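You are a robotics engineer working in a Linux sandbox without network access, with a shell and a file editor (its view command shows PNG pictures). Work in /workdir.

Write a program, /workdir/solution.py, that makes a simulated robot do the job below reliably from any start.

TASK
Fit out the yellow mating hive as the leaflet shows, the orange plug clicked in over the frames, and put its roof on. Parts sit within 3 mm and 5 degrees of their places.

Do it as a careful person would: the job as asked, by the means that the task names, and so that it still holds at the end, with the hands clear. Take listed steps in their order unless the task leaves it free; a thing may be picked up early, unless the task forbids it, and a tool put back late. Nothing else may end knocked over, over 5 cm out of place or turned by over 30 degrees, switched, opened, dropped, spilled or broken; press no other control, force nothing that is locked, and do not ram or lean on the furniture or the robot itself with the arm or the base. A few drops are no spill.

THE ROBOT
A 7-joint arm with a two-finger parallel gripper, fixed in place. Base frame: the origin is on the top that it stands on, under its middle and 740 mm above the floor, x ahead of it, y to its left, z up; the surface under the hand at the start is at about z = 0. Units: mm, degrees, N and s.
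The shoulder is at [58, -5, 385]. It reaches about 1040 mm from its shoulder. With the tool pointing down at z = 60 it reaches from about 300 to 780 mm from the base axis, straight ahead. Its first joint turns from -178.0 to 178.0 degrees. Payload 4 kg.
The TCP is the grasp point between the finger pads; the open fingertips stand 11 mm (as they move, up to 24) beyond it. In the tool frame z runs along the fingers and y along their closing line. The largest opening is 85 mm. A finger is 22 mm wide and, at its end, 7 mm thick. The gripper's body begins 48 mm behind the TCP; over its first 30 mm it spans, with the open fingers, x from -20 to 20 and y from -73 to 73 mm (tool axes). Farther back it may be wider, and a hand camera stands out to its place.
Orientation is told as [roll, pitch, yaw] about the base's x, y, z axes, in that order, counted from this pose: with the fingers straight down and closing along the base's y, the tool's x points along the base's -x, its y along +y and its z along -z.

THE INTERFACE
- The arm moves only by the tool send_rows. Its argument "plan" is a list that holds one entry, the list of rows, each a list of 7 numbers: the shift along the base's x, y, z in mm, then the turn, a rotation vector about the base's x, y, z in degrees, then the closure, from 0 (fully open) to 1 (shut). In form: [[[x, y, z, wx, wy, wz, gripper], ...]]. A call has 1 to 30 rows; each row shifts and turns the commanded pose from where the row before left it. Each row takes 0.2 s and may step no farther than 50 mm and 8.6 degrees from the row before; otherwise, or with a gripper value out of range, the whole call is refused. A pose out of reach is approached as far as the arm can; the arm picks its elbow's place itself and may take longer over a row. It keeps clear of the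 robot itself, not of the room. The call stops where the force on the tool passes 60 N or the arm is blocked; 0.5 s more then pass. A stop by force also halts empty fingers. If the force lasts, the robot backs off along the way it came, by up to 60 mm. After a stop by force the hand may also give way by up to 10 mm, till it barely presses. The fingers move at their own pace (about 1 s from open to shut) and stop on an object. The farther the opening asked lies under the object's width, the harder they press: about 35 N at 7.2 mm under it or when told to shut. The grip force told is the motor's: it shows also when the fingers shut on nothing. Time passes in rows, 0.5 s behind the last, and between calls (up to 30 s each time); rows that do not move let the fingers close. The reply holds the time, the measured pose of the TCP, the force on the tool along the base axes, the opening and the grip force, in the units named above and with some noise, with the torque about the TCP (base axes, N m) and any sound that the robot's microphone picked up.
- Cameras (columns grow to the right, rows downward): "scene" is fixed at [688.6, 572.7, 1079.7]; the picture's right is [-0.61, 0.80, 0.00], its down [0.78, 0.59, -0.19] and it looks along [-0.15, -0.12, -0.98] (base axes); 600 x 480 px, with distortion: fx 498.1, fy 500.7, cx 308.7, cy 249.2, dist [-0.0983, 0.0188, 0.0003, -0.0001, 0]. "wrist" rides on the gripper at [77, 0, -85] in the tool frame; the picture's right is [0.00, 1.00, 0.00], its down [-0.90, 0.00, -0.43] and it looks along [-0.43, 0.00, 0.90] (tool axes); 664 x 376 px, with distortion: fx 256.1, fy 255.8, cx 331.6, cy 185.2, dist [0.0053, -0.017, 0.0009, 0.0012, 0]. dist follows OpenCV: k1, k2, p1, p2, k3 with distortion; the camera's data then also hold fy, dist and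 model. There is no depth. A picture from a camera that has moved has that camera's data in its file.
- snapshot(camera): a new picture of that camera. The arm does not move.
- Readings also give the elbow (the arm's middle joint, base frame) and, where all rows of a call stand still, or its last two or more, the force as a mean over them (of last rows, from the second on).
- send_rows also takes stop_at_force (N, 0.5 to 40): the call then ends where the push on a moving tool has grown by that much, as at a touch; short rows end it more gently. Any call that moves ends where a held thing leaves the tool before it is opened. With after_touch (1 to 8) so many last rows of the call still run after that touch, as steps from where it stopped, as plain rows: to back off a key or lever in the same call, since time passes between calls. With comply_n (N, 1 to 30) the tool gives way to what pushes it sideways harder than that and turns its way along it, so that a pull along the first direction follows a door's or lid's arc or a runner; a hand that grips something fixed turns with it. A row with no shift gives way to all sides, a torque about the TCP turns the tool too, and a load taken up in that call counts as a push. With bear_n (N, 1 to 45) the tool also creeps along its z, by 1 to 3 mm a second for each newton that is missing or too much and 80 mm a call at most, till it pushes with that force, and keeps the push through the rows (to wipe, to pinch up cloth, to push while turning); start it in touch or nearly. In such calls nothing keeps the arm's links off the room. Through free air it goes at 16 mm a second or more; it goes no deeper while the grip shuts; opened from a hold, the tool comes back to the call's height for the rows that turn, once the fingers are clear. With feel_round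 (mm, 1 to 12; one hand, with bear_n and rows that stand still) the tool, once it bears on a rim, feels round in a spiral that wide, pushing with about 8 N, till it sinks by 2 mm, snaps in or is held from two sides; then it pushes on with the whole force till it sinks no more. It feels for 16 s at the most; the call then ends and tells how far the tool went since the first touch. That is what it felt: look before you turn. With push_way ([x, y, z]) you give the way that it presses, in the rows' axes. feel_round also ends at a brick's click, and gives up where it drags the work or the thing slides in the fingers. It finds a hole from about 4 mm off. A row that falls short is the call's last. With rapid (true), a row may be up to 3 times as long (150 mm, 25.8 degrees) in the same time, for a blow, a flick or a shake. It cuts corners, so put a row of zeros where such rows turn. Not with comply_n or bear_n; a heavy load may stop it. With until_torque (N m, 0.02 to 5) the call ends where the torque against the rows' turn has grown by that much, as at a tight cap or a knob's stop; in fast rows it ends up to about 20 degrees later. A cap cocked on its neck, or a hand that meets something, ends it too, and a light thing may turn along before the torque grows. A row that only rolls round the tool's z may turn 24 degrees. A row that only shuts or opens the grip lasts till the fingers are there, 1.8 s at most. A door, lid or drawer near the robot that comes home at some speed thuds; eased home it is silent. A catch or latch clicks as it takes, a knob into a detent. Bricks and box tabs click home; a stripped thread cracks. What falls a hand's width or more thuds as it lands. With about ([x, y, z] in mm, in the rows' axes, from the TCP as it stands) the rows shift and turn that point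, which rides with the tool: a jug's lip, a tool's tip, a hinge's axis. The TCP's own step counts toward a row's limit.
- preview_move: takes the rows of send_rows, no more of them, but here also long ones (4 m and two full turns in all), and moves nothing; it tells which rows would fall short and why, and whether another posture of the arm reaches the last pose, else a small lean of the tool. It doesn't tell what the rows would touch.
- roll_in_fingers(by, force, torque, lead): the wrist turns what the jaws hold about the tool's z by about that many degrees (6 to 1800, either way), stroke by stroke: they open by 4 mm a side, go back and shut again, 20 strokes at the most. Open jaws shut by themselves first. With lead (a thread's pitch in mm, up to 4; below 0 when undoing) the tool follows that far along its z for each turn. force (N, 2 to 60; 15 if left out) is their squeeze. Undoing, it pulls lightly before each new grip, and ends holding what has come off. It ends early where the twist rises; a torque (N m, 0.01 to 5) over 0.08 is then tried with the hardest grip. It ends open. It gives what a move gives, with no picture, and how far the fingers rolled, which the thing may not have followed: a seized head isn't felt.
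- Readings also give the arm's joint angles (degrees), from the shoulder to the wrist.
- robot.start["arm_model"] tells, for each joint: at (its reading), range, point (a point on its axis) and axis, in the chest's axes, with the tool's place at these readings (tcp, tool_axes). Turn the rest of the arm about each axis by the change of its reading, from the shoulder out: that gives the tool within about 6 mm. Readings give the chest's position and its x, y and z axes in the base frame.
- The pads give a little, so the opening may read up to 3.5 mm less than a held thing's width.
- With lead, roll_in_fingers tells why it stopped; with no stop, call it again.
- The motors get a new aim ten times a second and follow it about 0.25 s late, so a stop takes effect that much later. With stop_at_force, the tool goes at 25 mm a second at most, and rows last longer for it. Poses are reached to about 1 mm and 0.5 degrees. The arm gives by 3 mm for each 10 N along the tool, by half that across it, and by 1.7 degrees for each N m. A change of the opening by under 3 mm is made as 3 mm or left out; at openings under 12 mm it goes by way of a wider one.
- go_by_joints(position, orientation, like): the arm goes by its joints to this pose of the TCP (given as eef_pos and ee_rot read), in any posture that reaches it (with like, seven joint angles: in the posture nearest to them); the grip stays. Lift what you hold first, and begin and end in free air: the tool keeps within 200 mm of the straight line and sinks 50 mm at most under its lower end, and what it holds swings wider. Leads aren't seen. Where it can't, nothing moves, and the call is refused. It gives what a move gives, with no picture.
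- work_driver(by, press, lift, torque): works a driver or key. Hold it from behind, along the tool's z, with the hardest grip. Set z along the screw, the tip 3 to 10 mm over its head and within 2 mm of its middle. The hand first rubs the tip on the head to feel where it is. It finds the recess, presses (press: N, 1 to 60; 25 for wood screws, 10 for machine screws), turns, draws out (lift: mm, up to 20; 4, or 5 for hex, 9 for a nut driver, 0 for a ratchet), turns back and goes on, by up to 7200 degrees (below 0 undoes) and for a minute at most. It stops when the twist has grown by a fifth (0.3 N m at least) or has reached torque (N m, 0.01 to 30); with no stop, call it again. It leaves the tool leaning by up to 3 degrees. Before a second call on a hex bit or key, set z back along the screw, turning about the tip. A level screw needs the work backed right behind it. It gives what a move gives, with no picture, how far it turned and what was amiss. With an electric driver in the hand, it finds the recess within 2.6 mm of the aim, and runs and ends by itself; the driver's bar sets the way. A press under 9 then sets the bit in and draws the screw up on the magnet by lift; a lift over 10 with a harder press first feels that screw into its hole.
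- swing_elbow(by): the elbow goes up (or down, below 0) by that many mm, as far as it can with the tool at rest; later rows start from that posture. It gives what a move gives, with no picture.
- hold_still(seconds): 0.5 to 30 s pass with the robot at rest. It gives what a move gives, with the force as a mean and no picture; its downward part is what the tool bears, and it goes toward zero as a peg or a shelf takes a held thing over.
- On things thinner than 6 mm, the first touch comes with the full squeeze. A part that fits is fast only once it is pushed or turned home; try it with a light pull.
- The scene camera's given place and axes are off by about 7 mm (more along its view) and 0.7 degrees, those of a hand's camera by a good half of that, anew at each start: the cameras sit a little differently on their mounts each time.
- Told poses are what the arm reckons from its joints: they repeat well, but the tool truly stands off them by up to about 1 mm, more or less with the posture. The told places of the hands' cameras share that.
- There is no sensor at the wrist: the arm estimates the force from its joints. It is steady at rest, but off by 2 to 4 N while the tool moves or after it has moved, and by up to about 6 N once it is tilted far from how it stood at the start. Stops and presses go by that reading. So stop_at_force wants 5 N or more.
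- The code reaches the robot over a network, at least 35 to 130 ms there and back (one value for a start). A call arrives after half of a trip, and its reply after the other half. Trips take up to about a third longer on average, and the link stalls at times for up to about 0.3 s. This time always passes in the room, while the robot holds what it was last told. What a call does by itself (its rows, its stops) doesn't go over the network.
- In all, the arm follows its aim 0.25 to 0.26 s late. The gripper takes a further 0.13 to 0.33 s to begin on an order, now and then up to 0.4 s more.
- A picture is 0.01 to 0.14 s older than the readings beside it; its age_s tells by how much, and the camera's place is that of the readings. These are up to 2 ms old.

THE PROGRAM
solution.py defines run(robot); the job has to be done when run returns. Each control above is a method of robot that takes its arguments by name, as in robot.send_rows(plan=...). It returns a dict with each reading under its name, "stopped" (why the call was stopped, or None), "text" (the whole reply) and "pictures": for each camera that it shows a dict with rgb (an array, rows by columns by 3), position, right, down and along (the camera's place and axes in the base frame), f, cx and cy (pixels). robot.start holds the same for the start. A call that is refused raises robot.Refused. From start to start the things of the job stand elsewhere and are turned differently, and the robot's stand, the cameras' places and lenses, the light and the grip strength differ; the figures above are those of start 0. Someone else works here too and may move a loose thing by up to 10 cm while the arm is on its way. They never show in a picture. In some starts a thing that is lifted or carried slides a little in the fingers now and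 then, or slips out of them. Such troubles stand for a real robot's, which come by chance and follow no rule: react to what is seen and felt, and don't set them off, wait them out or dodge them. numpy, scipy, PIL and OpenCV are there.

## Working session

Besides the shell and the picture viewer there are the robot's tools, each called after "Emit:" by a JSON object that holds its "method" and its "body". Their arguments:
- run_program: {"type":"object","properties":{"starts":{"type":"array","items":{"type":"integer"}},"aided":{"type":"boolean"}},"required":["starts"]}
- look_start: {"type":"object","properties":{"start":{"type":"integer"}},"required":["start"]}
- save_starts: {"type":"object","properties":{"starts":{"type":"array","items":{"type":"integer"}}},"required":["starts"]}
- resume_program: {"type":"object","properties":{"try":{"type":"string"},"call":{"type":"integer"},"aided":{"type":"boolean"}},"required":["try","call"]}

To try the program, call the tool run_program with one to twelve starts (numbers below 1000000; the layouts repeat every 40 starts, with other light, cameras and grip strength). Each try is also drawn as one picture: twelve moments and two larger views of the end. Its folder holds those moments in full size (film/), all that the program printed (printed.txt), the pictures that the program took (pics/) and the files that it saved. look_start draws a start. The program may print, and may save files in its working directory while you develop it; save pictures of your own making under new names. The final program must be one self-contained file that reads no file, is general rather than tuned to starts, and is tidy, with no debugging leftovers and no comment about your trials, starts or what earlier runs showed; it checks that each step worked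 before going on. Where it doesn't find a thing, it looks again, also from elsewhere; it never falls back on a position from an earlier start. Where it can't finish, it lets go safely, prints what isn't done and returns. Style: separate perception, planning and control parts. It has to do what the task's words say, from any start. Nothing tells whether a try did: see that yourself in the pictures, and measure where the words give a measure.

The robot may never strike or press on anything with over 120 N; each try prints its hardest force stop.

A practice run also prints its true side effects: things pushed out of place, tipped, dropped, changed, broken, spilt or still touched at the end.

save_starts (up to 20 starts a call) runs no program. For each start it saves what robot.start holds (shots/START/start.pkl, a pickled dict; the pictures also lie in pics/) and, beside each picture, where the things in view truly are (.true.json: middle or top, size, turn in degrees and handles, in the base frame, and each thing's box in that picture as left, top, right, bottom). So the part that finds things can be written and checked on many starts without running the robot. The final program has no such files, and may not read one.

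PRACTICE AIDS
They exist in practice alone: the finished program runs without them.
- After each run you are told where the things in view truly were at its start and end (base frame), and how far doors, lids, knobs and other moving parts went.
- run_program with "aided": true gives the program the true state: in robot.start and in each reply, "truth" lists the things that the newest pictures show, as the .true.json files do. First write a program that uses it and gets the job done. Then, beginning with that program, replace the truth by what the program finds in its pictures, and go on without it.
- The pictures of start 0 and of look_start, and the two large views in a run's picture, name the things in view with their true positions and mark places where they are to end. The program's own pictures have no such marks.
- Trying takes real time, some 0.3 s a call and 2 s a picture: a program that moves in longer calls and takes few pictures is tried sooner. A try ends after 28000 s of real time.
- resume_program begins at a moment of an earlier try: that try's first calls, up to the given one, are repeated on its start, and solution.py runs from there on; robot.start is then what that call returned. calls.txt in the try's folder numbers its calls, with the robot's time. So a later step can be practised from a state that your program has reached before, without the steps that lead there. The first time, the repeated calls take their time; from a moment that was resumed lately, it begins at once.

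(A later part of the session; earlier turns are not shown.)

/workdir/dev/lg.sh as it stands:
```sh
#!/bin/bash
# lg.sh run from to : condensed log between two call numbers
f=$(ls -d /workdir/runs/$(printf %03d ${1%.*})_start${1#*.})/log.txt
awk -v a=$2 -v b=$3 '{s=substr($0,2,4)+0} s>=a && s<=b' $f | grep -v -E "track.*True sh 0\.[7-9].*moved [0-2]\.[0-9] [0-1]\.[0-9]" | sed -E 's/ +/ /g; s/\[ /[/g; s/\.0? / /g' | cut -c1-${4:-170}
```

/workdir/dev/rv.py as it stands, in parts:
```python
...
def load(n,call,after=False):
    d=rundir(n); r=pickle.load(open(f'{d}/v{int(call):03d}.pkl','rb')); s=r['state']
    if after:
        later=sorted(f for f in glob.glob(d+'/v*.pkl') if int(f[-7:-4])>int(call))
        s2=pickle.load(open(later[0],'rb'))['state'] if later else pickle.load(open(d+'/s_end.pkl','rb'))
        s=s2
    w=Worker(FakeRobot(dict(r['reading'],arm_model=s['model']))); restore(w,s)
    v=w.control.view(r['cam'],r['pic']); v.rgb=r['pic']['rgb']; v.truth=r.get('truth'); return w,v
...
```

```bash
cd /workdir/dev; ./lg.sh 25.13 300 370 170 | grep -v "None sh" | head -70
```

```text
[301 527s] > verify feeder
[303 528s] track hive W True sh 0.59 n 448 moved 1.5 0.1 TRUE[-0.3 0.8 0.4] 
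[303 528s] == excluder cpu 129
[305 530s] > inspect rack
[308 534s] find rack W sh 0.73 n 705 [159.2 538.3 14.5] 
[308 534s] track rack W True sh 0.69 n 148 moved 0.9 0.4 
[308 534s] track excluder W True sh 0.64 n 126 moved 0.6 0.4 local [98.6 0.1 102.1 0 0.4 -0 ] TRUE[-0.7 -1.1 -0.2] 
[308 534s] track frame 2 W True sh 0.55 n 198 moved 1.7 0.6 TRUE[0.5 -0.9 0.4] 
[308 534s] plan excluder cost 3.5 w8 gc1.5 tw0 open 26/20 way [0 0 1.] tilt 0->0 entry 114 
[308 534s] > pinch excluder
[312 541s] track rack W True sh 0.62 n 177 moved 0.7 0.1 
[312 541s] track frame 4 W True sh 0.53 n 173 moved 0.6 0.2 local [60.5 0.5 94.1 -0.1 0.3 0.1] TRUE[-0.2 -0 -0 ] 
[320 551s] set_opening width 8.1 F [-0.9, 0.0, 1.0] 
[321 553s] > insert excluder
[325 562s] PRACTICE DROP excluder in hive [22.5 46.7 184.1] width 0.0
[325 562s] TROUBLE practice drop
[325 562s] > doubt excluder
[328 564s] > hunt excluder
[328 564s] > examine 
[332 567s] track plug rest W True sh 0.65 n 32 moved 2.5 0 TRUE[-2.1 -1.1 -0 ] 
[339 576s] seek excluder sh 0.91 n 391 at [242.1 389.8 2.9] up [-1.0, 0.01, 0.03] TRUE[-0.1 -0.8 0.1] (3.9s)
[339 576s] plan excluder None 
[339 576s] stage excluder cost 18.5 w10 gc2.9 tw0 open 28/22 way [0 0 1.] tilt 30->60 entry 30 (13.8s)
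[339 576s] > pinch excluder
[342 599s] swing [-0.1 -0.4 0 0.3 -0.1 -0.3 0.2]
[354 617s] set_opening width 11.6 F [0.5, 1.0, 0.8] 
[355 619s] > lay_down 
[361 636s] gauge excluder True pick 0 sh 0.90 dpart [0.7 0.1 -0.1 -0.2 0.2 -0.5] in hive [-211.7 215.1 99.3 -11.7 -113 126.9] TRUE[0.4 0.8 -0.1] 
[370 647s] > inspect excluder
```

```bash
cd /workdir/dev; cat rv.py; python rv.py 25.13 1 2 - 0 378r 387a 406r 414r 2>&1 | tail -3
```

```text
# replay helpers: saved snapshots of a try
from tv import *
import os,zlib
def rundir(n):
    a=str(n).split('.'); return glob.glob(f'/workdir/runs/{int(a[0]):03d}_start'+(a[1] if len(a)>1 else '*'))[0]
class FakeRobot:
    def __init__(s,r): s.start=r
def load(n,call,after=False):
    d=rundir(n); r=pickle.load(open(f'{d}/v{int(call):03d}.pkl','rb')); s=r['state']
    if after:
        later=sorted(f for f in glob.glob(d+'/v*.pkl') if int(f[-7:-4])>int(call))
        s2=pickle.load(open(later[0],'rb'))['state'] if later else pickle.load(open(d+'/s_end.pkl','rb'))
        s=s2
    w=Worker(FakeRobot(dict(r['reading'],arm_model=s['model']))); restore(w,s)
    v=w.control.view(r['cam'],r['pic']); v.rgb=r['pic']['rgb']; v.truth=r.get('truth'); return w,v
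def restore(w,s):
    k=w.kit; allt=k.things+[k.hand]
    if len(s['things'])<len(k.things): allt=k.things[:len(s['things'])]+[k.hand]
    for t,(l,c,*m) in zip(k.things,s['things']): t.local,t.carrier=l,None if c is None else allt[c]; t.sure,t.last=m or (True,None)
    k.bench=s['bench']
    for t,x in zip(k.things,s.get('seats',[t.seat if t.carrier is k.rack else None for t in k.things])): t.seat=x
    for n,(e,g,*c) in s['cams'].items(): m=w.control.cameras[n]; m.error[:]=e; m.greys=g; m.calibrated=c[0] if c else e.any(); m.correct()
    [setattr(allt[i],'hints',p) for i,p in s.get('hints',{}).items()]; [w.control.cameras[n].palette.__setitem__(slice(None),np.frombuffer(zlib.decompress(p),np.float16).reshape((-1,)+SHADES)) for n,p in s.get('pal',{}).items()]; w.held=None if s['held'] is None else allt[s['held']]
def thing_of(k,name): return k.frames[int(name[-1])-1] if name[-1].isdigit() else getattr(k,name)
def where(t): return t.centre if t.known else carry(t.last,t.shape.centre)
def crop(v,im,point,half,s):
    u=(v.project(np.array(point,float))+.5)*s; h=int(half*s); im=np.pad(im,((h,h),(h,h),(0,0)))
    a,b=np.clip(u.astype(int),0,np.array(im.shape[1::-1])-2*h); return im[b:b+2*h,a:a+2*h]
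def save(ims,cols,name='a.png'):
    h=max(i.shape[0] for i in ims); w=max(i.shape[1] for i in ims)
    ims=[np.pad(i,((0,h-i.shape[0]),(0,w-i.shape[1]),(0,0))) for i in ims]
    while len(ims)%cols: ims.append(np.zeros_like(ims[0]))
    cv2.imwrite('/workdir/view/'+name,np.vstack([np.hstack(ims[i:i+cols]) for i in range(0,len(ims),cols)]))
if __name__=='__main__':
    # rv.py run scale cols thing|- half calls...   (suffix a: state after, r: raw)
    n,s,cols,name,half=sys.argv[1],float(sys.argv[2]),int(sys.argv[3]),sys.argv[4],int(sys.argv[5]); ims=[]
    for c in sys.argv[6:]:
        if ':' in c: n,c=c.split(':')
        w,v=load(n,c.rstrip('argt'),'a' in c)
        if 'g' in c: print(c,w.kit.gauge(v,w.held),w.held.local[:3,3])
        if 't' in c: print(c,w.kit.track(v,thing_of(w.kit,name)))
        im=draw(v,[] if 'r' in c else w.kit.bodies(),s=s)
        if name!='-': im=crop(v,im,where(thing_of(w.kit,name)),half,s).copy()
        cv2.putText(im,c,(4,14),0,.5,(0,255,255),1); ims.append(im)
    save(ims,cols)
```

View /workdir/view/a.png

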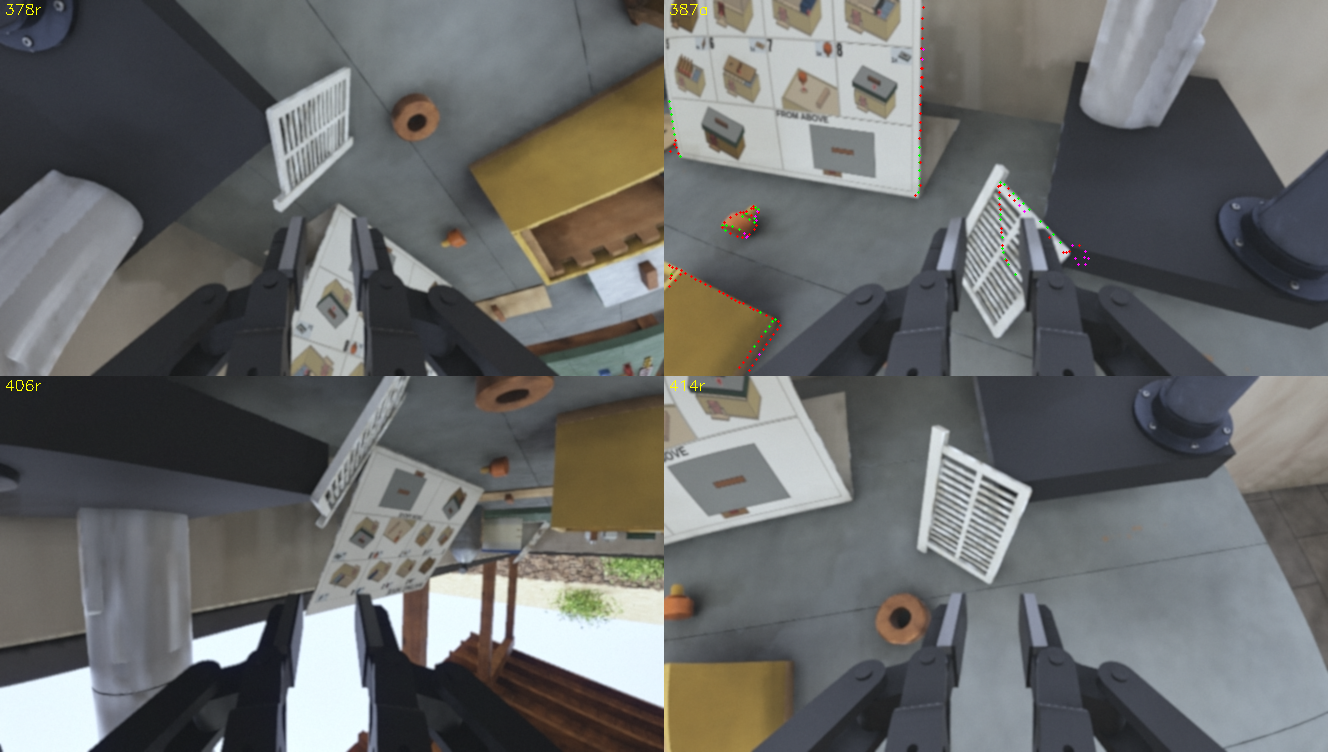

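```bash
cd /workdir/dev; cat > moved.py <<'E'
# moved.py run : when the true places of the bystanders changed
import sys,glob,pickle,numpy as np
a=sys.argv[1].split('.'); d=glob.glob(f'/workdir/runs/{int(a[0]):03d}_start{a[1]}')[0]; last={}
for f in sorted(glob.glob(d+'/v*.pkl'),key=lambda f:int(f.split('/v')[-1][:-4])):
    r=pickle.load(open(f,'rb')); c=int(f.split('/v')[-1][:-4])
    for x in r['truth'] or []:
        n=x['name']
        if any(k in n for k in sys.argv[2:] or ('leaflet','rack','hive','rest','card')):
            p=np.array(x.get('centre',x.get('top')))
            if n in last and np.linalg.norm(p-last[n][1])>2: print(n,last[n][0],'->',c,(p-last[n][1]).round(1))
            last[n]=c,p
print(list(last))
E
python moved.py 25.13; ./lg.sh 25.13 420 560 170 | grep -v "None sh" | grep -v "track" | head -70
```

```text
hive leaflet 894 -> 910 [ -6. -12.   0.]
tin hive roof 1139 -> 1153 [ 3. -1.  0.]
tin hive roof 1167 -> 1184 [-472.  -47.  141.]
tin hive roof 1184 -> 1189 [0. 1. 5.]
tin hive roof 1189 -> 1195 [129.   2.  -7.]
tin hive roof 1195 -> 1202 [  0.   1. -37.]
['yellow mating hive', 'tin hive roof', 'hive leaflet', 'wooden plug rest']
[424 751s] seek excluder sh 0.75 n 554 at [151.2 220.8 60.4] up [-0.52, -0.85, 0.01] TRUE[-1.2 -0.8 -1.4] (15.1s)
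[424 751s] plan excluder None 
[424 751s] stage excluder cost 14.1 w10 gc2.1 tw0 open 28/22 way [0 0 1.] tilt 28->60 entry 30 (8.2s)
[424 751s] > pinch excluder
[436 788s] set_opening width 11.6 F [1.2, 0.4, -0.1] 
[437 788s] ! send_rows {} stopped in row 5: the held thing left the tool [] F [0.2, -0.1, -1.5] z 169.1
[437 789s] TROUBLE it slipped out of the fingers
[437 789s] > doubt excluder
[440 790s] > hunt excluder
[440 790s] > examine 
[449 805s] seek excluder sh 0.78 n 499 at [146.5 210.9 55.5] up [0.42, 0.9, 0.12] TRUE[-1.5 0.1 2.5] (11.4s)
[449 805s] plan excluder None 
[449 805s] stage excluder cost 13.9 w10 gc2.3 tw0 open 28/22 way [0 0 1.] tilt 26->50 entry 30 (12.4s)
[449 805s] > pinch excluder
[461 845s] set_opening width 11.6 F [1.3, 2.1, 1.0] 
[462 847s] > lay_down 
[465 850s] gauge excluder True pick 0 sh 0.87 dpart [-0.1 0.7 0.6 0.3 0.1 0 ] in hive [-122.4 312.3 98.7 81.1 -23.2 -25.9] TRUE[0.3 0.7 0.2] 
[474 862s] > inspect excluder
[478 866s] find excluder W sh 0.86 n 145 [65.8 333.8 62.1] 
[478 866s] plan excluder cost 7.9 w8 gc2.5 tw0 open 26/20 way [0 0 1.] tilt 68->15 entry 114 (2.7s)
[478 866s] > pinch excluder
[491 887s] set_opening width 8.1 F [-0.6, -0.3, 0.7] 
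[492 889s] > insert excluder
[500 899s] gauge excluder True pick 0 sh 0.94 dpart [-0 0.3 -0.8 1.1 0 0.2] in hive [42.6 -0.6 221.5 0.9 0.1 0.4] TRUE[0.1 -0.8 -1.1] 
[504 902s] ! send_rows {'stop_at_force': 8} stopped in row 9: touch [] F [0.8, 0.3, 0.5] z 209.2
[508 907s] gauge excluder True pick 0 sh 0.95 dpart [-0 -0.2 1 -1.6 0 -0 ] in hive [41.4 -0.4 199.3 -1.5 0.1 0.1] TRUE[0.5 -0.8 -0 ] 
[512 910s] ! send_rows {'stop_at_force': 8} stopped in row 7: touch [] F [-0.3, -0.3, -0.2] z 198.0
[515 914s] gauge excluder True pick 0 sh 0.95 dpart [-0.3 -0.7 3.2 -5.3 0 -0.1] in hive [43.6 2 191.4 -5.4 0.1 -0.5] TRUE[2 -0.8 2.8] 
[519 918s] ! send_rows {'stop_at_force': 8} stopped in row 4: touch [] F [-0.5, -0.1, 1.8] z 200.3
[522 921s] gauge excluder True pick 0 sh 0.94 dpart [-0 -0.1 1 -1.6 -0 -0.2] in hive [41.7 0.3 191.4 -1.4 0.1 -0.4] TRUE[2.9 -0.3 2.9] 
[526 924s] ! send_rows {'stop_at_force': 8} stopped in row 5: touch [] F [-2.7, 0.1, 1.8] z 199.5
[527 927s] feel off [2.7 -0.9 0.4 0 -0.2 0 ] slack 154 
[530 929s] gauge excluder True pick 0 sh 0.86 dpart [-0.1 0 0.3 -0.3 -0 -0.3] in hive [42 -0.9 189.6 -0.2 -0.1 -0.3] TRUE[3.8 -0.9 2.8] 
[533 932s] TROUBLE the excluder does not go in
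[534 934s] > lay_down 
[539 942s] gauge excluder True pick 0 sh 0.46 dpart [0.2 0.5 0.6 -1 -0 0.2] in hive [-123.2 313.6 99.4 80.2 -23.3 -26.4] TRUE[2.7 -2.1 -2.9] 
[544 947s] ! send_rows {'stop_at_force': 6} stopped in row 4: touch [] F [0.4, -0.1, 2.5] z 104.7
[549 955s] > inspect excluder
[552 960s] find excluder W sh 0.88 n 155 [69.7 331.6 62.2] 
[552 960s] plan excluder cost 8.1 w8 gc2.5 tw0 open 26/20 way [0 0 1.] tilt 68->15 entry 114 (2.7s)
[552 960s] > pinch excluder
[555 967s] swing [-0.7 0.3 -1.3 0 0.6 -0.1 -0.6]
[556 972s] swing [0.3 -0.2 0.6 -0.1 -0.2 0.4 0.4]
```

```bash
cd /workdir/dev; python rv.py 25.13 1 2 - 0 500a 508a 515a 530a 2>&1 | tail -3;  ./lg.sh 25.13 496 533 170 | grep track;  ./lg.sh 25.13 556 600 170 | grep -v "None sh" | head -30; sed -n 1,120p p2_models.py
```

```text
[556 972s] swing [0.3 -0.2 0.6 -0.1 -0.2 0.4 0.4]
[568 992s] set_opening width 8.1 F [-0.4, 0.3, 1.5] 
[569 994s] > insert excluder
[571 995s] ! send_rows {} stopped in row 5: the held thing left the tool ['heard: thud, thud'] F [0.5, 0.6, 0.7] z 255.9
[571 997s] TROUBLE it slipped out of the fingers
[571 997s] > doubt excluder
[574 998s] > hunt excluder
[574 998s] > examine 
[580 1006s] track plug W True sh 0.51 n 54 moved 1.4 1.2 TRUE[-3.5 1 0.2] 
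[583 1010s] track plug W True sh 0.67 n 58 moved 0.7 1.9 TRUE[-3 1.4 0.2] 
[583 1010s] seek excluder sh 0.89 n 396 at [200.8 215.5 4.7] up [-1.0, 0.01, 0.03] TRUE[-0.8 0.5 -1.7] (6.0s)
[583 1010s] plan excluder None 
[583 1010s] stage excluder cost 18.2 w10 gc2.6 tw0 open 28/22 way [0 0 1.] tilt 20->70 entry 30 (11.1s)
[583 1010s] > pinch excluder
[595 1044s] set_opening width 11.6 F [0.1, -0.2, 0.6] 
[596 1047s] > lay_down 

# =============================================================================
# Models: the parts of the kit and the robot's hand, as boxes and round rods
# =============================================================================

MATERIALS = ["yellow", "pine", "liner", "brown", "comb", "white", "red", "blue", "orange", "wax",
             "ply", "tin", "green", "hole", "paper", "mesh", "robot"]
YELLOW, PINE, LINER, BROWN, COMB, WHITE, RED, BLUE, ORANGE, WAX, PLY, TIN, GREEN, HOLE, PAPER, MESH, ROBOT = range(17)
BACKGROUND = -1
CORNERS = np.array(list(itertools.product((0, 1), repeat=3)))
BOX_EDGES = [(a, b) for a in range(8) for b in range(a) if np.abs(CORNERS[a] - CORNERS[b]).sum() == 1]


class Shape:
    """Boxes are (x0, x1, y0, y1, z0, z1, material); rods, along z, are (x, y, radius, z0, z1, material)."""

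    def __init__(self, boxes=(), rods=()):
        self.boxes, self.rods = list(boxes), list(rods)
        bounds = self.boxes + [(x - r, x + r, y - r, y + r, z0, z1, m) for x, y, r, z0, z1, m in self.rods]
        bounds = np.array(bounds, float)
        self.low = np.minimum(bounds[:, 0:6:2], bounds[:, 1:6:2])
        self.high = np.maximum(bounds[:, 0:6:2], bounds[:, 1:6:2])
        self.material = bounds[:, 6].astype(int)
        self.centre = (self.low.min(0) + self.high.max(0)) / 2
        self.half = self.high.max(0) - self.centre
        self.radius = np.linalg.norm(self.half)
        count = len(self.boxes)
        corners = np.where(CORNERS, self.high[:count, None], self.low[:count, None])
        self.edges = corners[:, BOX_EDGES].reshape(-1, 2, 3)
        self.skins = {}

    def cast(self, origin, rays):
        """Distance, material and face number of what each unit ray meets first."""
        count, rows = len(self.boxes), np.arange(len(rays))
        slope = 1 / np.where(np.abs(rays) < 1e-9, 1e-9, rays)
        low, high = self.low - origin, self.high - origin
        enter = np.full((len(rays), len(low)), -np.inf)
        leave, side = -enter, np.zeros(enter.shape, int)
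        for axis in range(3):
            a, b = low[:, axis] * slope[:, axis, None], high[:, axis] * slope[:, axis, None]
            near, leave = np.minimum(a, b), np.minimum(leave, np.maximum(a, b))
            side[near > enter] = axis
            enter = np.maximum(enter, near)
        for i, (x, y, radius, *_) in enumerate(self.rods, count):
            offset = origin[:2] - (x, y)
            a, b = np.sum(rays[:, :2] ** 2, 1) + 1e-12, rays[:, :2] @ offset
            square = b * b - a * (offset @ offset - radius ** 2)
            root = np.sqrt(np.maximum(square, 0))
            side[(-b - root) / a > enter[:, i] - 1e-6, i] = 0
            enter[:, i] = np.where(square > 0, np.maximum(enter[:, i], (-b - root) / a), np.inf)
            leave[:, i] = np.minimum(leave[:, i], (-b + root) / a)
        enter[(enter > leave) | (enter < 0)] = np.inf
        first = enter.argmin(1)
        axis = side[rows, first]
        level = np.where(rays[rows, axis] > 0, self.low[first, axis], self.high[first, axis])
        return enter[rows, first], self.material[first], np.round(level * 4).astype(int) * 3 + axis

    def distance(self, points):
        """Distance of each point from the shape, below 0 inside it."""
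        rows = np.ascontiguousarray(points.T)
        gap = np.maximum(self.low[..., None] - rows, rows - self.high[..., None])
        for i, (x, y, radius, *_) in enumerate(self.rods, len(self.boxes)):
            gap[i, 0], gap[i, 1] = np.hypot(rows[0] - x, rows[1] - y) - radius, -radius
        return (np.sqrt(np.square(np.maximum(gap, 0)).sum(1)) + np.minimum(gap.max(1), 0)).min(0)

    def skin(self, spacing):
        """Points spread over the surface."""
        if spacing not in self.skins:
            points = []
            for low, high in zip(self.low[:len(self.boxes)], self.high):
                axes = [np.linspace(a, b, int(np.ceil((b - a) / spacing)) + 1) for a, b in zip(low, high)]
                points.append(np.stack(np.meshgrid(*axes), -1).reshape(-1, 3))
            for x, y, radius, z0, z1, _ in self.rods:
                angle = np.linspace(0, 2 * np.pi, max(12, int(6.3 * radius / spacing)), endpoint=False)
                for z in np.linspace(z0, z1, int(np.ceil((z1 - z0) / spacing)) + 1):
                    points.append(np.c_[x + radius * np.cos(angle), y + radius * np.sin(angle), 0 * angle + z])
            points = np.unique(np.vstack(points).round(2), axis=0)
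            self.skins[spacing] = points[self.distance(points) > -0.1]
        return self.skins[spacing]

    def boxes_at(self, pose):
        """The boxes at a pose whose axes lie nearly along the outer ones."""
        square = shift(*pose[:3, 3])
        square[:3, :3] = np.round(pose[:3, :3])
        corners = np.stack([carry(square, self.low), carry(square, self.high)], -1).reshape(-1, 6)
        return [(*corner, box[6]) for corner, box in zip(corners, self.boxes)]


def clearance(points, bodies, enough, table=True):
    """The least distance from the points to the bodies and the table, counted up to `enough`."""
    rows = np.ascontiguousarray(points.T)
    low, high = rows.min(1), rows.max(1)
    least = min(low[2], enough) if table else enough
    for shape, pose in bodies:
        centre = carry(pose, shape.centre)
        gap = np.maximum(np.maximum(low - centre, centre - high), 0)
        if gap @ gap < (shape.radius + max(least, 0)) ** 2:
            local = pose[:3, :3].T @ (rows - centre[:, None])
            near = np.all(np.abs(local) < shape.half[:, None] + max(least, 0), axis=0)
            if near.any():
                least = min(least, shape.distance(local[:, near].T + shape.centre).min())
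    return least


def both_sides(axis, *box):
    """A box and its mirror image across the plane normal to an axis."""
    twin = list(box)
    twin[2 * axis:2 * axis + 2] = -box[2 * axis + 1], -box[2 * axis]
    return [box, tuple(twin)]


# The hive stands on z = 0. Its frames hang at the -x end and its entrance is in the -y wall.
FLOOR, NOTCH, LEDGE, RIM, GUIDE_TOP = 12.0, 96.3, 106.8, 114.0, 52.0
FRAME_X, EXCLUDER_X, FEEDER_X, GATE_X, HOLE_X = (-85.5, -51.7, -17.9, 15.9), 41.8, 78.0, -51.8, -68.5


def hive_shape():
    boxes = [(-121, 121, -74, 74, 0, FLOOR, LINER), (GATE_X - 40, GATE_X + 40, -104, -74, 0, FLOOR, LINER)]
    boxes += both_sides(1, -121, 121, 69, 74, FLOOR, RIM, YELLOW)
    boxes += both_sides(0, 116.4, 121, -69, 69, FLOOR, RIM, YELLOW)
```

```bash
cd /workdir/dev; ./lg.sh 25.13 885 915 170 | grep -v "None sh"| head -40
```

```text
[886 1449s] track crown board S True sh 0.94 n 115 moved 11 0.6 TRUE[-0.3 1.6 0 ] 
[886 1449s] > inspect crown board
[889 1455s] find crown board W sh 0.68 n 368 [830.2 207.3 11.9] 
[889 1455s] track crown board W True sh 0.68 n 368 moved 0 0 TRUE[-1.2 0.7 0.1] 
[889 1455s] plan crown board cost 2.3 w12 gc0.8 tw0 open 30/24 way [0 0 1.] tilt 20->20 entry 25 
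[889 1455s] > pinch crown board
[902 1479s] set_opening width 14 F [0.6, -0.8, 0.5] 
[903 1481s] > insert crown board
[905 1484s] ! send_rows {} ['heard: thud'] F [0.9, 0.3, -0.1] z 267.1
[907 1489s] PRACTICE DROP crown board in hive [-237.9 -325.9 243.1] width 0.0
[907 1489s] TROUBLE practice drop
[907 1489s] > doubt crown board
[910 1490s] track leaflet S True sh 0.95 n 113 moved 16.2 3.4 TRUE[2.7 -22.2 1.1] 
[910 1490s] > hunt crown board
[910 1490s] > examine 
[913 1493s] track roof W True sh 0.80 n 516 moved 3.4 0.4 TRUE[-1.9 -1.2 0.5] 
[913 1493s] track leaflet W True sh 0.95 n 152 moved 3.1 0.8 TRUE[0.3 -24.2 1.1] 
```

```bash
cd /workdir/dev; python rv.py 25.13 1 2 - 0 500a 508a 515a 530a 2>&1 | tail -3; cp ../view/a.png ../view/b.png; python rv.py 25.13 1 2 - 0 886r 910r 2>&1 | tail -3; sed -n 120,200p p2_models.py
```

```text
    boxes += both_sides(0, 116.4, 121, -69, 69, FLOOR, RIM, YELLOW)
    boxes += both_sides(0, 105, 116.4, -69, 69, FLOOR, LEDGE, LINER)
    boxes += both_sides(1, -105, 105, 58, 69, FLOOR, NOTCH, LINER)
    cuts = [-105] + [x + s * 8 for x in FRAME_X for s in (-1, 1)] + [EXCLUDER_X - 5, EXCLUDER_X + 5, 105]
    for x0, x1 in zip(cuts[::2], cuts[1::2]):
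        boxes += both_sides(1, x0, x1, 58, 69, NOTCH, LEDGE, LINER)
    boxes += both_sides(1, 47, 51, 50, 58, FLOOR, NOTCH, LINER)
    for s in (-1, 1):
        boxes += [(GATE_X + s * 26.5, GATE_X + s * 34.5, -78.5, -74, FLOOR, GUIDE_TOP, LINER),
                  (GATE_X + s * 20, GATE_X + s * 34.5, -82.5, -78.5, FLOOR, GUIDE_TOP, LINER)]
    return Shape(boxes)


HIVE = hive_shape()
SHADOW = Shape([(-105, 105, -58, 58, FLOOR, NOTCH - 3, HOLE)])  # where it is too dark to see once parts hang there

# Frames and the excluder have their origin in the middle of the top bar's upper face.
FRAME = Shape([(-7, 7, -67, 67, -10, 0, PINE), (-5, 5, -54, 54, -86, -80, PINE), (-2, 2, -48, 48, -80, -10, COMB)]
              + both_sides(1, -5, 5, 48, 54, -80, -10, PINE))
EXCLUDER = Shape([(-4, 4, -67, 67, -10, 0, WHITE), (-2, 2, -57, 57, -94.5, -88, WHITE)]
                 + both_sides(1, -2, 2, 50, 57, -88, -10, WHITE) + [(-1, 1, -50, 50, -88, -10, MESH)])

# The rack's origin is between its second and third slot.
RACK_FRAMES = [shift(x, 0, 94) for x in (-60, -20, 20, 60)]
RACK_EXCLUDER = shift(98, 0, 102.5)
RACK = Shape([(-80, 152, -50, 50, 0, 8, BROWN)]
             + [(x + s * gap, x + s * (gap + 4.5), -30, 30, 8, 30, BROWN) for s in (-1, 1)
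                for x, gap in ((-60, 6), (-20, 6), (20, 6), (60, 6), (98, 3), (133, 2.5))])

# The gate's origin is at the foot of its back; its lug points to -y.
GATE = Shape([(-25, 25, -3, 0, 7, 80, RED), (-13, 13, -19, -3, 62, 80, RED)]
             + both_sides(0, 15.5, 25, -3, 0, 0, 7, RED) + both_sides(0, 3.5, 8.5, -3, 0, 0, 7, RED))
FEEDER = Shape([(-22, 22, -53, 53, 0, 3, BLUE), (-22, 22, -6, 6, 76, 90, BLUE)]
               + both_sides(0, 22, 25, -56, 56, 0, 90, BLUE) + both_sides(1, -22, 22, 53, 56, 0, 90, BLUE))

# The plug's origin is under its head.
PLUG = Shape(rods=[(0, 0, 13.8, 0.1, 15.8, ORANGE), (0, 0, 9.3, -5.8, 0.1, ORANGE),
                   (0, 0, 5.3, -16, -5.8, WAX), (0, 0, 3.9, -19, -16, WAX)])
REST = Shape(rods=[(0, 0, 23, 0, 24, BROWN), (0, 0, 10.5, 23, 24.05, HOLE)])
BOARD = Shape([(-114, 114, -67, 67, 0, 6, PLY), (-6, 6, -37.7, 37.7, 6, 24, BROWN)],
              [(HOLE_X, 0, 10.3, 5, 6.05, HOLE)])
ROOF = Shape([(-130.1, 130.1, -83.1, 83.1, 38.5, 40, TIN), (-44.8, 44.8, -8.9, 8.9, 40, 62, BROWN)]
             + both_sides(0, 124, 130, -83, 83, 0, 38.5, GREEN) + both_sides(1, -124, 124, 77, 83, 0, 38.5, GREEN))

# The leaflet leans back from its foot; nothing is sought in the space under it.
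LEAFLET = Shape([(-210, 210, 0, 3, 10, 307, PAPER), (-200, 200, 1, 3, 0, 10, ROBOT)])
LEAFLET_LEAN = turn(x=-31.3)
UNDER_LEAFLET = Shape([(-215, 215, 15, 200, 0, 25, ROBOT)])

# The robot's own foot, plate, column and pole, in the base frame, and the wall behind the bench.
STAND = Shape([(-93, 123, -143, 215, 62, 103, ROBOT)], [(0, 0, 115, 0, 62, ROBOT), (60, 0, 50, 103, 430, ROBOT)])
POLE = Shape(rods=[(-60, 165, 30, 103, 1200, ROBOT)])
WALL = Shape([(100, 1500, -300, -110, 0, 1500, ROBOT)])


def fingertip(width):
    """How far the fingertips stand beyond the TCP at this opening."""
    return np.sqrt(57.5 ** 2 - (width / 2 - 5.7) ** 2) - 33.0


@functools.lru_cache(None)
def finger_shape(width):
    y, z = width / 2, fingertip(width)
    boxes = []
    for box in ((-11, 11, y, y + 7.8, z - 10, z), (-11, 11, y, y + 9.5, z - 20, z - 10),
                (-11, 11, y, y + 12, z - 30, z - 20), (-12, 12, y, y + 16, z - 38, z - 30),
                (-14, 14, y, y + 31, z - 58, z - 38), (-19.5, 19.5, y - 2, y + 14, z - 58, z - 39)):
        boxes += both_sides(1, *box, ROBOT)
    return Shape(boxes)


@functools.lru_cache(None)
def knuckle_shape(width):
    span, z = max(width / 2 + 31, 48), fingertip(width) - 58
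    return Shape([(-20, 20, -span, span, -62, z, ROBOT), (-20, 20, -max(span, 64), max(span, 64), -100, -62, ROBOT)])


@functools.lru_cache(None)
def palm_shape(width):
    fittings = [(36, 70, -6, 6, -128, -94, ROBOT), (64, 101, -15, 15, -121, -80, ROBOT),
                (-64, -36, -18, 18, -128, -82, ROBOT), (38, 80, -47, 47, -172, -138, ROBOT)]
```

View /workdir/view/a.png

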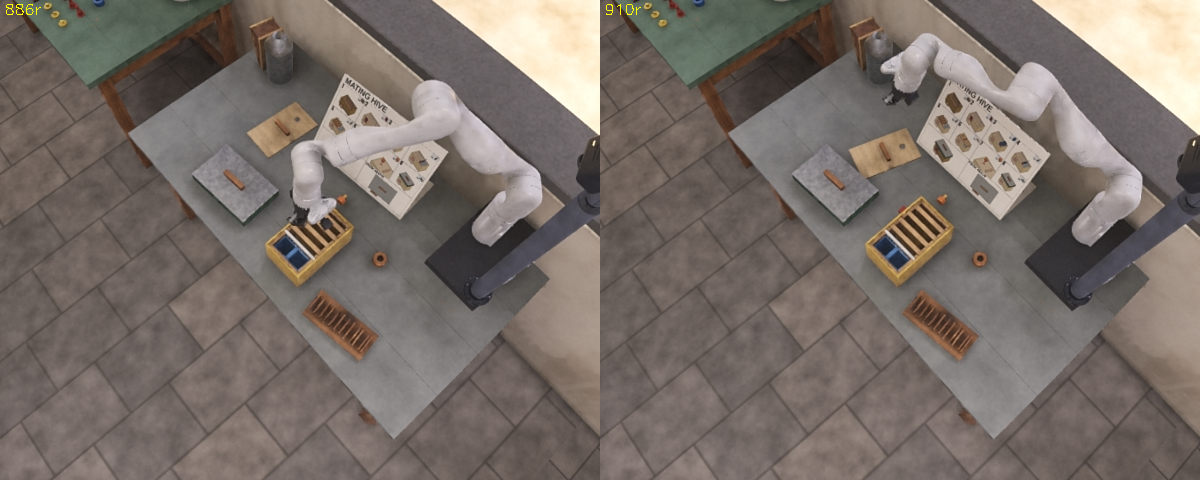

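View /workdir/view/b.png

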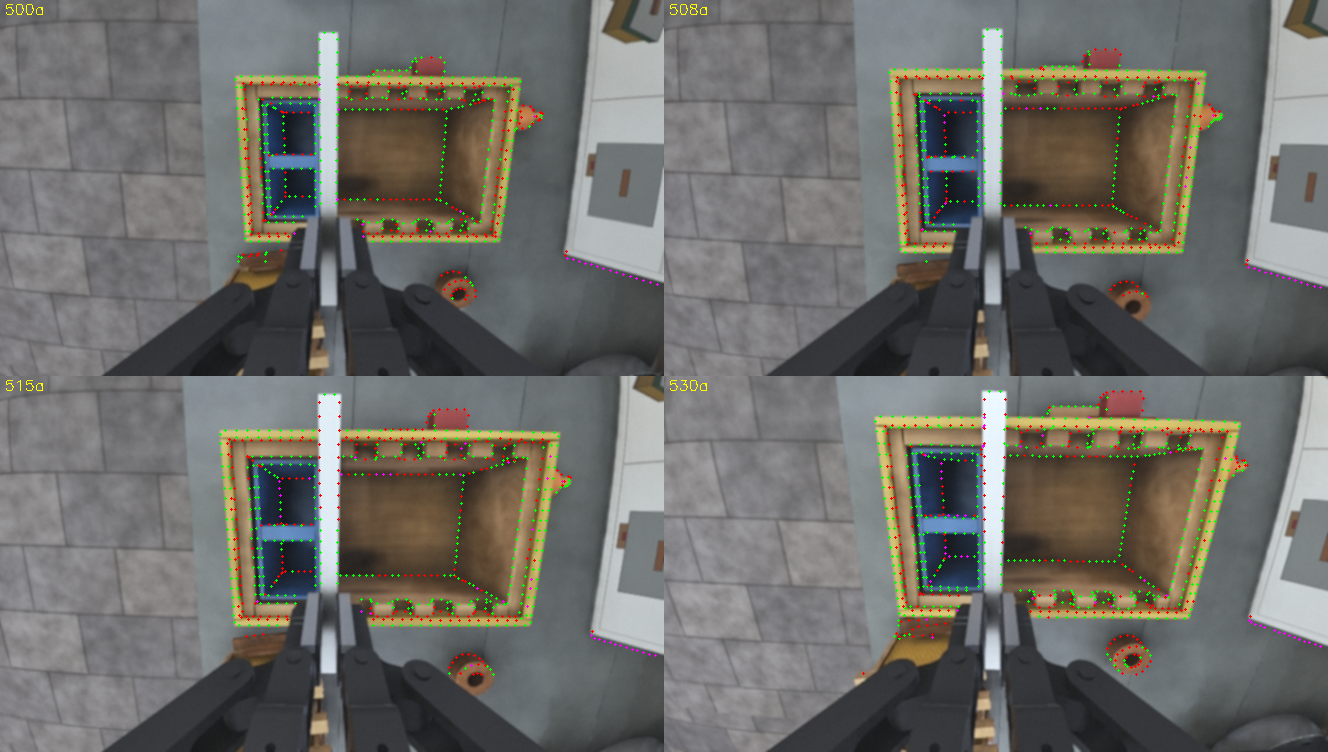

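```bash
cd /workdir/dev; ./lg.sh 25.13 945 1210 150 | grep -v -E "None sh|track (hive|roof|rack|leaflet|plug rest)" | head -90
```

```text
[949 1560s] gauge crown board True pick 0 sh 0.84 dpart [-0.1 -0 0.1 -0 -0 -0 ] in hive [-0.2 -0.3 118.5 -0.1 -0.5 -0.2] TRUE[0.1 -0.3 -0.6] 
[956 1567s] gauge crown board True pick 0 sh 0.89 dpart [0.5 -0 -0.1 0 -0.2 -0.1] in hive [0.3 -0.3 107.7 0.1 -0.1 0 ] TRUE[-0.8 0.4 -0 ] 
[958 1571s] > verify crown board
[960 1572s] == plug cpu 325
[962 1573s] plan plug None 
[962 1573s] stage plug cost 8.4 w27.5 gc1.3 tw0 open 45.5/39.5 way [0 0 1.] tilt 10->37 entry 30 (13.2s)
[962 1573s] > pinch plug
[975 1605s] set_opening width 27.6 F [0.4, 0.6, 1.1] 
[976 1607s] > lay_down 
[979 1613s] PRACTICE DROP plug in hive [-204.5 -93.8 53 ] width 0.0
[979 1613s] TROUBLE practice drop
[979 1613s] > doubt plug
[982 1615s] > hunt plug
[982 1615s] > examine 
[991 1628s] seek plug sh 0.61 n 209 at [469.1 269.5 17.1] up [0.02, 0.01, -1.0] TRUE[-1.1 -0.5 0.9] (3.2s)
[991 1628s] plan plug None 
[991 1628s] stage plug cost 11.3 w27.5 gc1.7 tw0 open 45.5/39.5 way [0 0 1.] tilt 30->60 entry 30 (45.6s)
[991 1628s] > pinch plug
[994 1661s] swing [0.4 -0.5 1 0 -1.2 0.5 0.9]
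[998 1676s] track plug W True sh 0.47 n 120 moved 0.4 0 TRUE[-1.1 -0.8 0.4] 
[1006 1686s] set_opening width 27.6 F [0.2, -0.1, -1.0] 
[1007 1689s] > lay_down 
[1012 1699s] gauge plug True pick 0 sh 0.44 dpart [-0.6 0.4 0.2 0 -0.9 -0 ] in hive [-252.2 34 43.8 38.2 -84.8 37.5] TRUE[-0.1 -0.1 0.3] 
[1021 1711s] > inspect plug
[1025 1716s] find plug W sh 0.87 n 97 [389.6 188.2 13.9] 
[1025 1716s] plan plug None 
[1025 1716s] stage plug cost 7.9 w27.5 gc1.3 tw0 open 45.5/39.5 way [0 0 1.] tilt 10->17 entry 30 (12.3s)
[1025 1716s] > pinch plug
[1031 1739s] track plug W True sh 0.64 n 114 moved 0.4 0.3 TRUE[-0.3 -0.5 0.2] 
[1039 1748s] set_opening width 27.9 F [0.4, -1.1, 0.5] 
[1040 1750s] > lay_down 
[1043 1753s] gauge plug True pick 0 sh 0.68 dpart [-0.6 0.1 0.1 0.1 0.7 0 ] in hive [-211.6 71.6 42.9 71.2 32.2 -115.3] TRUE[0.2 -1.7 -0.1] 
[1048 1759s] ! send_rows {'stop_at_force': 6} stopped in row 6: touch [] F [0.5, 0.8, 1.1] z 34.2
[1052 1766s] > inspect plug
[1055 1769s] find plug W sh 0.80 n 95 [352.3 230.2 11.5] 
[1055 1769s] plan plug cost 4.7 w27.5 gc1.7 tw0 open 45.5/39.5 way [0 0 1.] tilt 33->30 entry 34 (1.8s)
[1055 1769s] > pinch plug
[1058 1777s] swing [0 -0.1 0.1 0.1 0.2 0.1 -0.4]
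[1059 1780s] swing [0.2 -0.1 0.4 0.1 -0.6 0.4 0.6]
[1060 1784s] swing [-1.2 0 -1.3 -0.1 0.2 -0 -0.3]
[1066 1792s] plan plug cost 4.8 w27.5 gc1.7 tw0 open 45.5/39.5 way [0 0 1.] tilt 33->30 entry 34 (1.7s)
[1066 1792s] > pinch plug
[1071 1797s] plan plug cost 4.7 w27.5 gc1.7 tw0 open 45.5/39.5 way [0 0 1.] tilt 33->30 entry 34 (1.7s)
[1071 1797s] > pinch plug
[1076 1802s] plan plug cost 4.7 w27.5 gc1.7 tw0 open 45.5/39.5 way [0 0 1.] tilt 33->30 entry 34 (1.6s)
[1076 1802s] > pinch plug
[1079 1808s] swing [-1.3 0.4 -2 -0 0.7 -0.2 -0.8]
[1090 1830s] set_opening width 27.6 F [1.8, -1.1, 0.3] 
[1091 1832s] > insert plug
[1099 1840s] gauge plug True pick 0 sh 0.57 dpart [0.4 0.4 -0.5 0.2 -1.3 0 ] in hive [-108.4 21 146.6 -1.2 -1.1 -120.2] TRUE[-1.3 -0.5 0.6] (1.6s)
[1105 1848s] gauge plug True pick 0 sh 0.58 dpart [0.1 -0.1 0 -0 -0.1 -0 ] in hive [-67.8 -0.2 135.7 0.5 0.4 -120 ] TRUE[-0.7 -0.2 0.6] (1.8s)
[1110 1854s] ! send_rows {'stop_at_force': 7} stopped in row 14: touch [] F [-0.4, 0.0, 2.6] z 144.2
[1112 1858s] gauge plug False pick 5 sh 0.31 dpart [0 0 0 0 0 0.] in hive [-67.3 -0.5 115.4 -0.2 0.3 -120 ] TRUE[-1.1 -0.5 0.2] (1.6s)
[1112 1858s] track crown board W True sh 0.69 n 430 moved 1.4 0.4 local [0.4 -0.4 107.9 0.1 -0.2 0.2] TRUE[-1.5 1 0.1] 
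[1114 1864s] > verify plug
[1117 1867s] set_opening width 0 F [0.3, 0.1, -0.7] 
[1122 1872s] ! send_rows {'stop_at_force': 6} stopped in row 9: touch [] F [0.2, 0.3, 0.6] z 156.0
[1128 1879s] ! send_rows {} ['heard: snap'] F [-2.1, -4.2, 28.9] z 154.8
[1130 1884s] > verify crown board
[1133 1886s] == roof cpu 423
[1135 1887s] plan roof cost 2.6 w18 gc0.8 tw0 open 36/30 way [0 0 1.] tilt 35->35 entry 45 
[1135 1887s] > pinch roof
[1147 1909s] set_opening width 17.9 F [1.1, 0.0, -0.3] 
[1150 1914s] PRACTICE DROP roof in hive [32.9 -342.2 101.7] width 0.0
[1150 1914s] TROUBLE practice drop
[1150 1914s] > doubt roof
[1153 1917s] > hunt roof
[1153 1917s] > examine 
[1162 1928s] seek roof sh 0.91 n 1363 at [758.5 483.3 30.5] up [-0.0, -0.0, 1.0] TRUE[-0.5 -0.3 0.5] (3.7s)
[1162 1928s] plan roof cost 2.6 w18 gc0.8 tw0 open 36/30 way [0 0 1.] tilt 35->35 entry 45 
[1162 1928s] > pinch roof
[1175 1950s] set_opening width 17.9 F [-0.8, -1.2, 1.1] 
[1176 1952s] > insert roof
[1184 1966s] gauge roof True pick 0 sh 0.95 dpart [-0.3 -0.1 -6.2 0.2 -0.2 -0 ] in hive [-0.5 130 139.8 0.1 -0.3 0.1] TRUE[-0.6 -1.3 0.3] 
[1189 1970s] gauge roof True pick 0 sh 0.96 dpart [0.1 0 -0.9 0 -0.2 -0 ] in hive [1.1 129.9 145.3 -0.2 -0.4 -0.2] TRUE[-0.2 -1.1 0.7] 
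[1195 1980s] gauge roof True pick 0 sh 0.97 dpart [-0.1 -0 -0.1 -0 -0 0 ] in hive [-1.1 0.1 138.1 0.1 0.2 -0.1] TRUE[-1.1 -1.2 0.9] 
[1202 1990s] gauge roof True pick 0 sh 0.97 dpart [-0.2 0.1 0 0.1 0.2 0 ] in hive [-0.2 0.1 101 -0 0 -0 ] TRUE[-0.9 -0.9 1 ] 
[1204 1994s] > verify roof
[1207 1997s] END cpu 433 shots 193
```

```bash
cd /workdir/dev; ./lg.sh 25.13 1055 1085 150 | grep -v -E "None sh" | head -40; sed -n '200,290p' p2_models.py
```

```text
[1055 1769s] find plug W sh 0.80 n 95 [352.3 230.2 11.5] 
[1055 1769s] plan plug cost 4.7 w27.5 gc1.7 tw0 open 45.5/39.5 way [0 0 1.] tilt 33->30 entry 34 (1.8s)
[1055 1769s] > pinch plug
[1058 1777s] swing [0 -0.1 0.1 0.1 0.2 0.1 -0.4]
[1059 1780s] swing [0.2 -0.1 0.4 0.1 -0.6 0.4 0.6]
[1060 1784s] swing [-1.2 0 -1.3 -0.1 0.2 -0 -0.3]
[1064 1791s] track hive W True sh 0.65 n 314 moved 0.4 0.3 TRUE[-0.2 0.4 -0 ] 
[1064 1791s] track leaflet W True sh 0.95 n 146 moved 16.5 4.2 TRUE[1.9 -2.1 1.1] 
[1066 1792s] track leaflet S True sh 0.96 n 136 moved 20.1 5.2 TRUE[2.4 -22.2 1.1] 
[1066 1792s] plan plug cost 4.8 w27.5 gc1.7 tw0 open 45.5/39.5 way [0 0 1.] tilt 33->30 entry 34 (1.7s)
[1066 1792s] > pinch plug
[1069 1796s] track hive W True sh 0.64 n 308 moved 0.3 0.2 TRUE[-0.5 0.5 -0 ] 
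[1069 1796s] track leaflet W True sh 0.95 n 144 moved 19.8 5.1 TRUE[1.5 -2.4 1.1] 
[1071 1797s] track leaflet S True sh 0.96 n 136 moved 19.7 5.1 TRUE[2.4 -22.1 1.1] 
[1071 1797s] plan plug cost 4.7 w27.5 gc1.7 tw0 open 45.5/39.5 way [0 0 1.] tilt 33->30 entry 34 (1.7s)
[1071 1797s] > pinch plug
[1074 1801s] track hive W True sh 0.63 n 292 moved 1.1 0.5 TRUE[0.5 -0.1 0.1] 
[1074 1801s] track leaflet W True sh 0.95 n 144 moved 19.7 5.1 TRUE[1.2 -2.5 1.1] 
[1076 1802s] track leaflet S True sh 0.96 n 136 moved 19.8 5.2 TRUE[2.4 -22.2 1.1] 
[1076 1802s] plan plug cost 4.7 w27.5 gc1.7 tw0 open 45.5/39.5 way [0 0 1.] tilt 33->30 entry 34 (1.6s)
[1076 1802s] > pinch plug
[1079 1808s] swing [-1.3 0.4 -2 -0 0.7 -0.2 -0.8]
[1082 1820s] track leaflet W True sh 0.95 n 130 moved 4 0.8 TRUE[0.6 -18.6 1.1] 
                (-64, -36, -18, 18, -128, -82, ROBOT), (38, 80, -47, 47, -172, -138, ROBOT)]
    return Shape(knuckle_shape(width).boxes + fittings, [(0, 0, 39, -140, -78, ROBOT), (0, 0, 47, -200, -140, ROBOT)])


# A place to pinch across a thing's "x", "y" or "z". The hand may slide sideways, tilt about the closing line,
# and come twisted about the thing's z, so that the closing fingers turn the thing.
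Handle = collections.namedtuple("Handle", "point closing width slides tilts twists",
                                defaults=[(0,), range(-70, 71, 5), (0,)])
ALL_ROUND = range(0, 360, 15)


class Thing:
    """A rigid body whose pose is known in the base frame, or relative to the thing that carries it.

    `marks` are the materials by which it is spotted, `rests` the ways in which it can lie on the table,
    `period` is the turn about its z that leaves it the same, and `handles` tell where it is best pinched.
    The `spares` are handles by which it can be got out of an awkward place.
    """

    def __init__(self, name, shape, marks=(), rests=(np.eye(4),), period=360, handles=(), spares=()):
        self.name, self.shape, self.marks, self.period = name, shape, marks, period
        self.handles, self.spares = tuple(handles), tuple(spares)
        self.rests = [shift(z=-carry(rest, shape.skin(6))[:, 2].min()) @ rest for rest in rests]
        self.twins = [np.eye(4)] + [turn(z=180)] * (period < 360)
        self.attitudes = np.array([rest @ twin for rest in self.rests
                                   for twin in self.twins[:1 if abs(rest[2, 2]) > 0.999 else 2]])
        self.carrier, self.local = None, None
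        self.seat = None  # its slot in its carrier
        self.sure = False  # whether a close picture has shown it where it is
        self.last = None  # where it was before it was lost
        self.astray = False  # whether it may lie anyhow, after it has been lost
        self.hints = []  # poses near which it may have come to lie

    @property
    def known(self):
        return self.local is not None and (self.carrier is None or self.carrier.known)

    @property
    def pose(self):
        return self.local if self.carrier is None else self.carrier.pose @ self.local

    @pose.setter
    def pose(self, pose):
        self.local, self.last = pose if self.carrier is None else inverse(self.carrier.pose) @ pose, None

    @property
    def centre(self):
        return carry(self.pose, self.shape.centre)

    def ride(self, carrier, seat=None):
        pose = self.pose
        self.carrier, self.seat = carrier, seat
        self.pose = pose

    def rides(self, other):
        return self.carrier is not None and (self.carrier is other or self.carrier.rides(other))

    def lose(self):
        self.hints, self.astray = self.hints + [self.pose], True
        self.last, self.carrier, self.local, self.seat, self.sure = self.pose, None, None, None, False

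    def doubt(self):
        """Note that the thing is not where it was thought to be; one that was not on the table may be anywhere."""
        self.sure = False
        if self.known and (self.carrier is not None or self.levelled(self.pose) is None):
            self.lose()

    def squared(self, pose):
        """A round thing's pose, named so that its y lies level, across the line from the robot if it stands upright."""
        across = np.cross(UP, pose[:3, 2] if abs(pose[2, 2]) < 0.97 else pose[:3, 3])
        return pose if self.period else pose @ turn(z=heading(across @ pose[:3, :3]) - 90)

    def offset(self, a, b):
        """Distance of the middle and angle between two poses of the thing, up to its symmetry."""
        distance = np.linalg.norm(carry(a, self.shape.centre) - carry(b, self.shape.centre))
        if self.period == 0:
            return distance, np.degrees(np.arccos(np.clip(a[:3, 2] @ b[:3, 2], -1, 1)))
        return distance, min(apart(a @ twin, b)[1] for twin in self.twins)

    def levelled(self, pose):
        """The nearest pose in which the thing rests on the table, or None if this one is far from any."""
        middle = carry(pose, self.shape.centre)
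        for rest, twin in itertools.product(self.rests, self.twins):
            up, height = (rest @ twin)[2, :3], carry(rest, self.shape.centre)[2]
            if self.period == 0:
                up = np.r_[unit(pose[2, :2]) * np.hypot(*up[:2]), up[2]]
            tilt = np.degrees(np.cross(pose[:3, :3] @ up, UP))
            if up @ pose[2, :3] > 0.998 and abs(middle[2] - height) < 3:
                return nudged(pose @ shift(*self.shape.centre), np.r_[0, 0, height - middle[2], tilt]) @ shift(
                    *-self.shape.centre)
        return None
```

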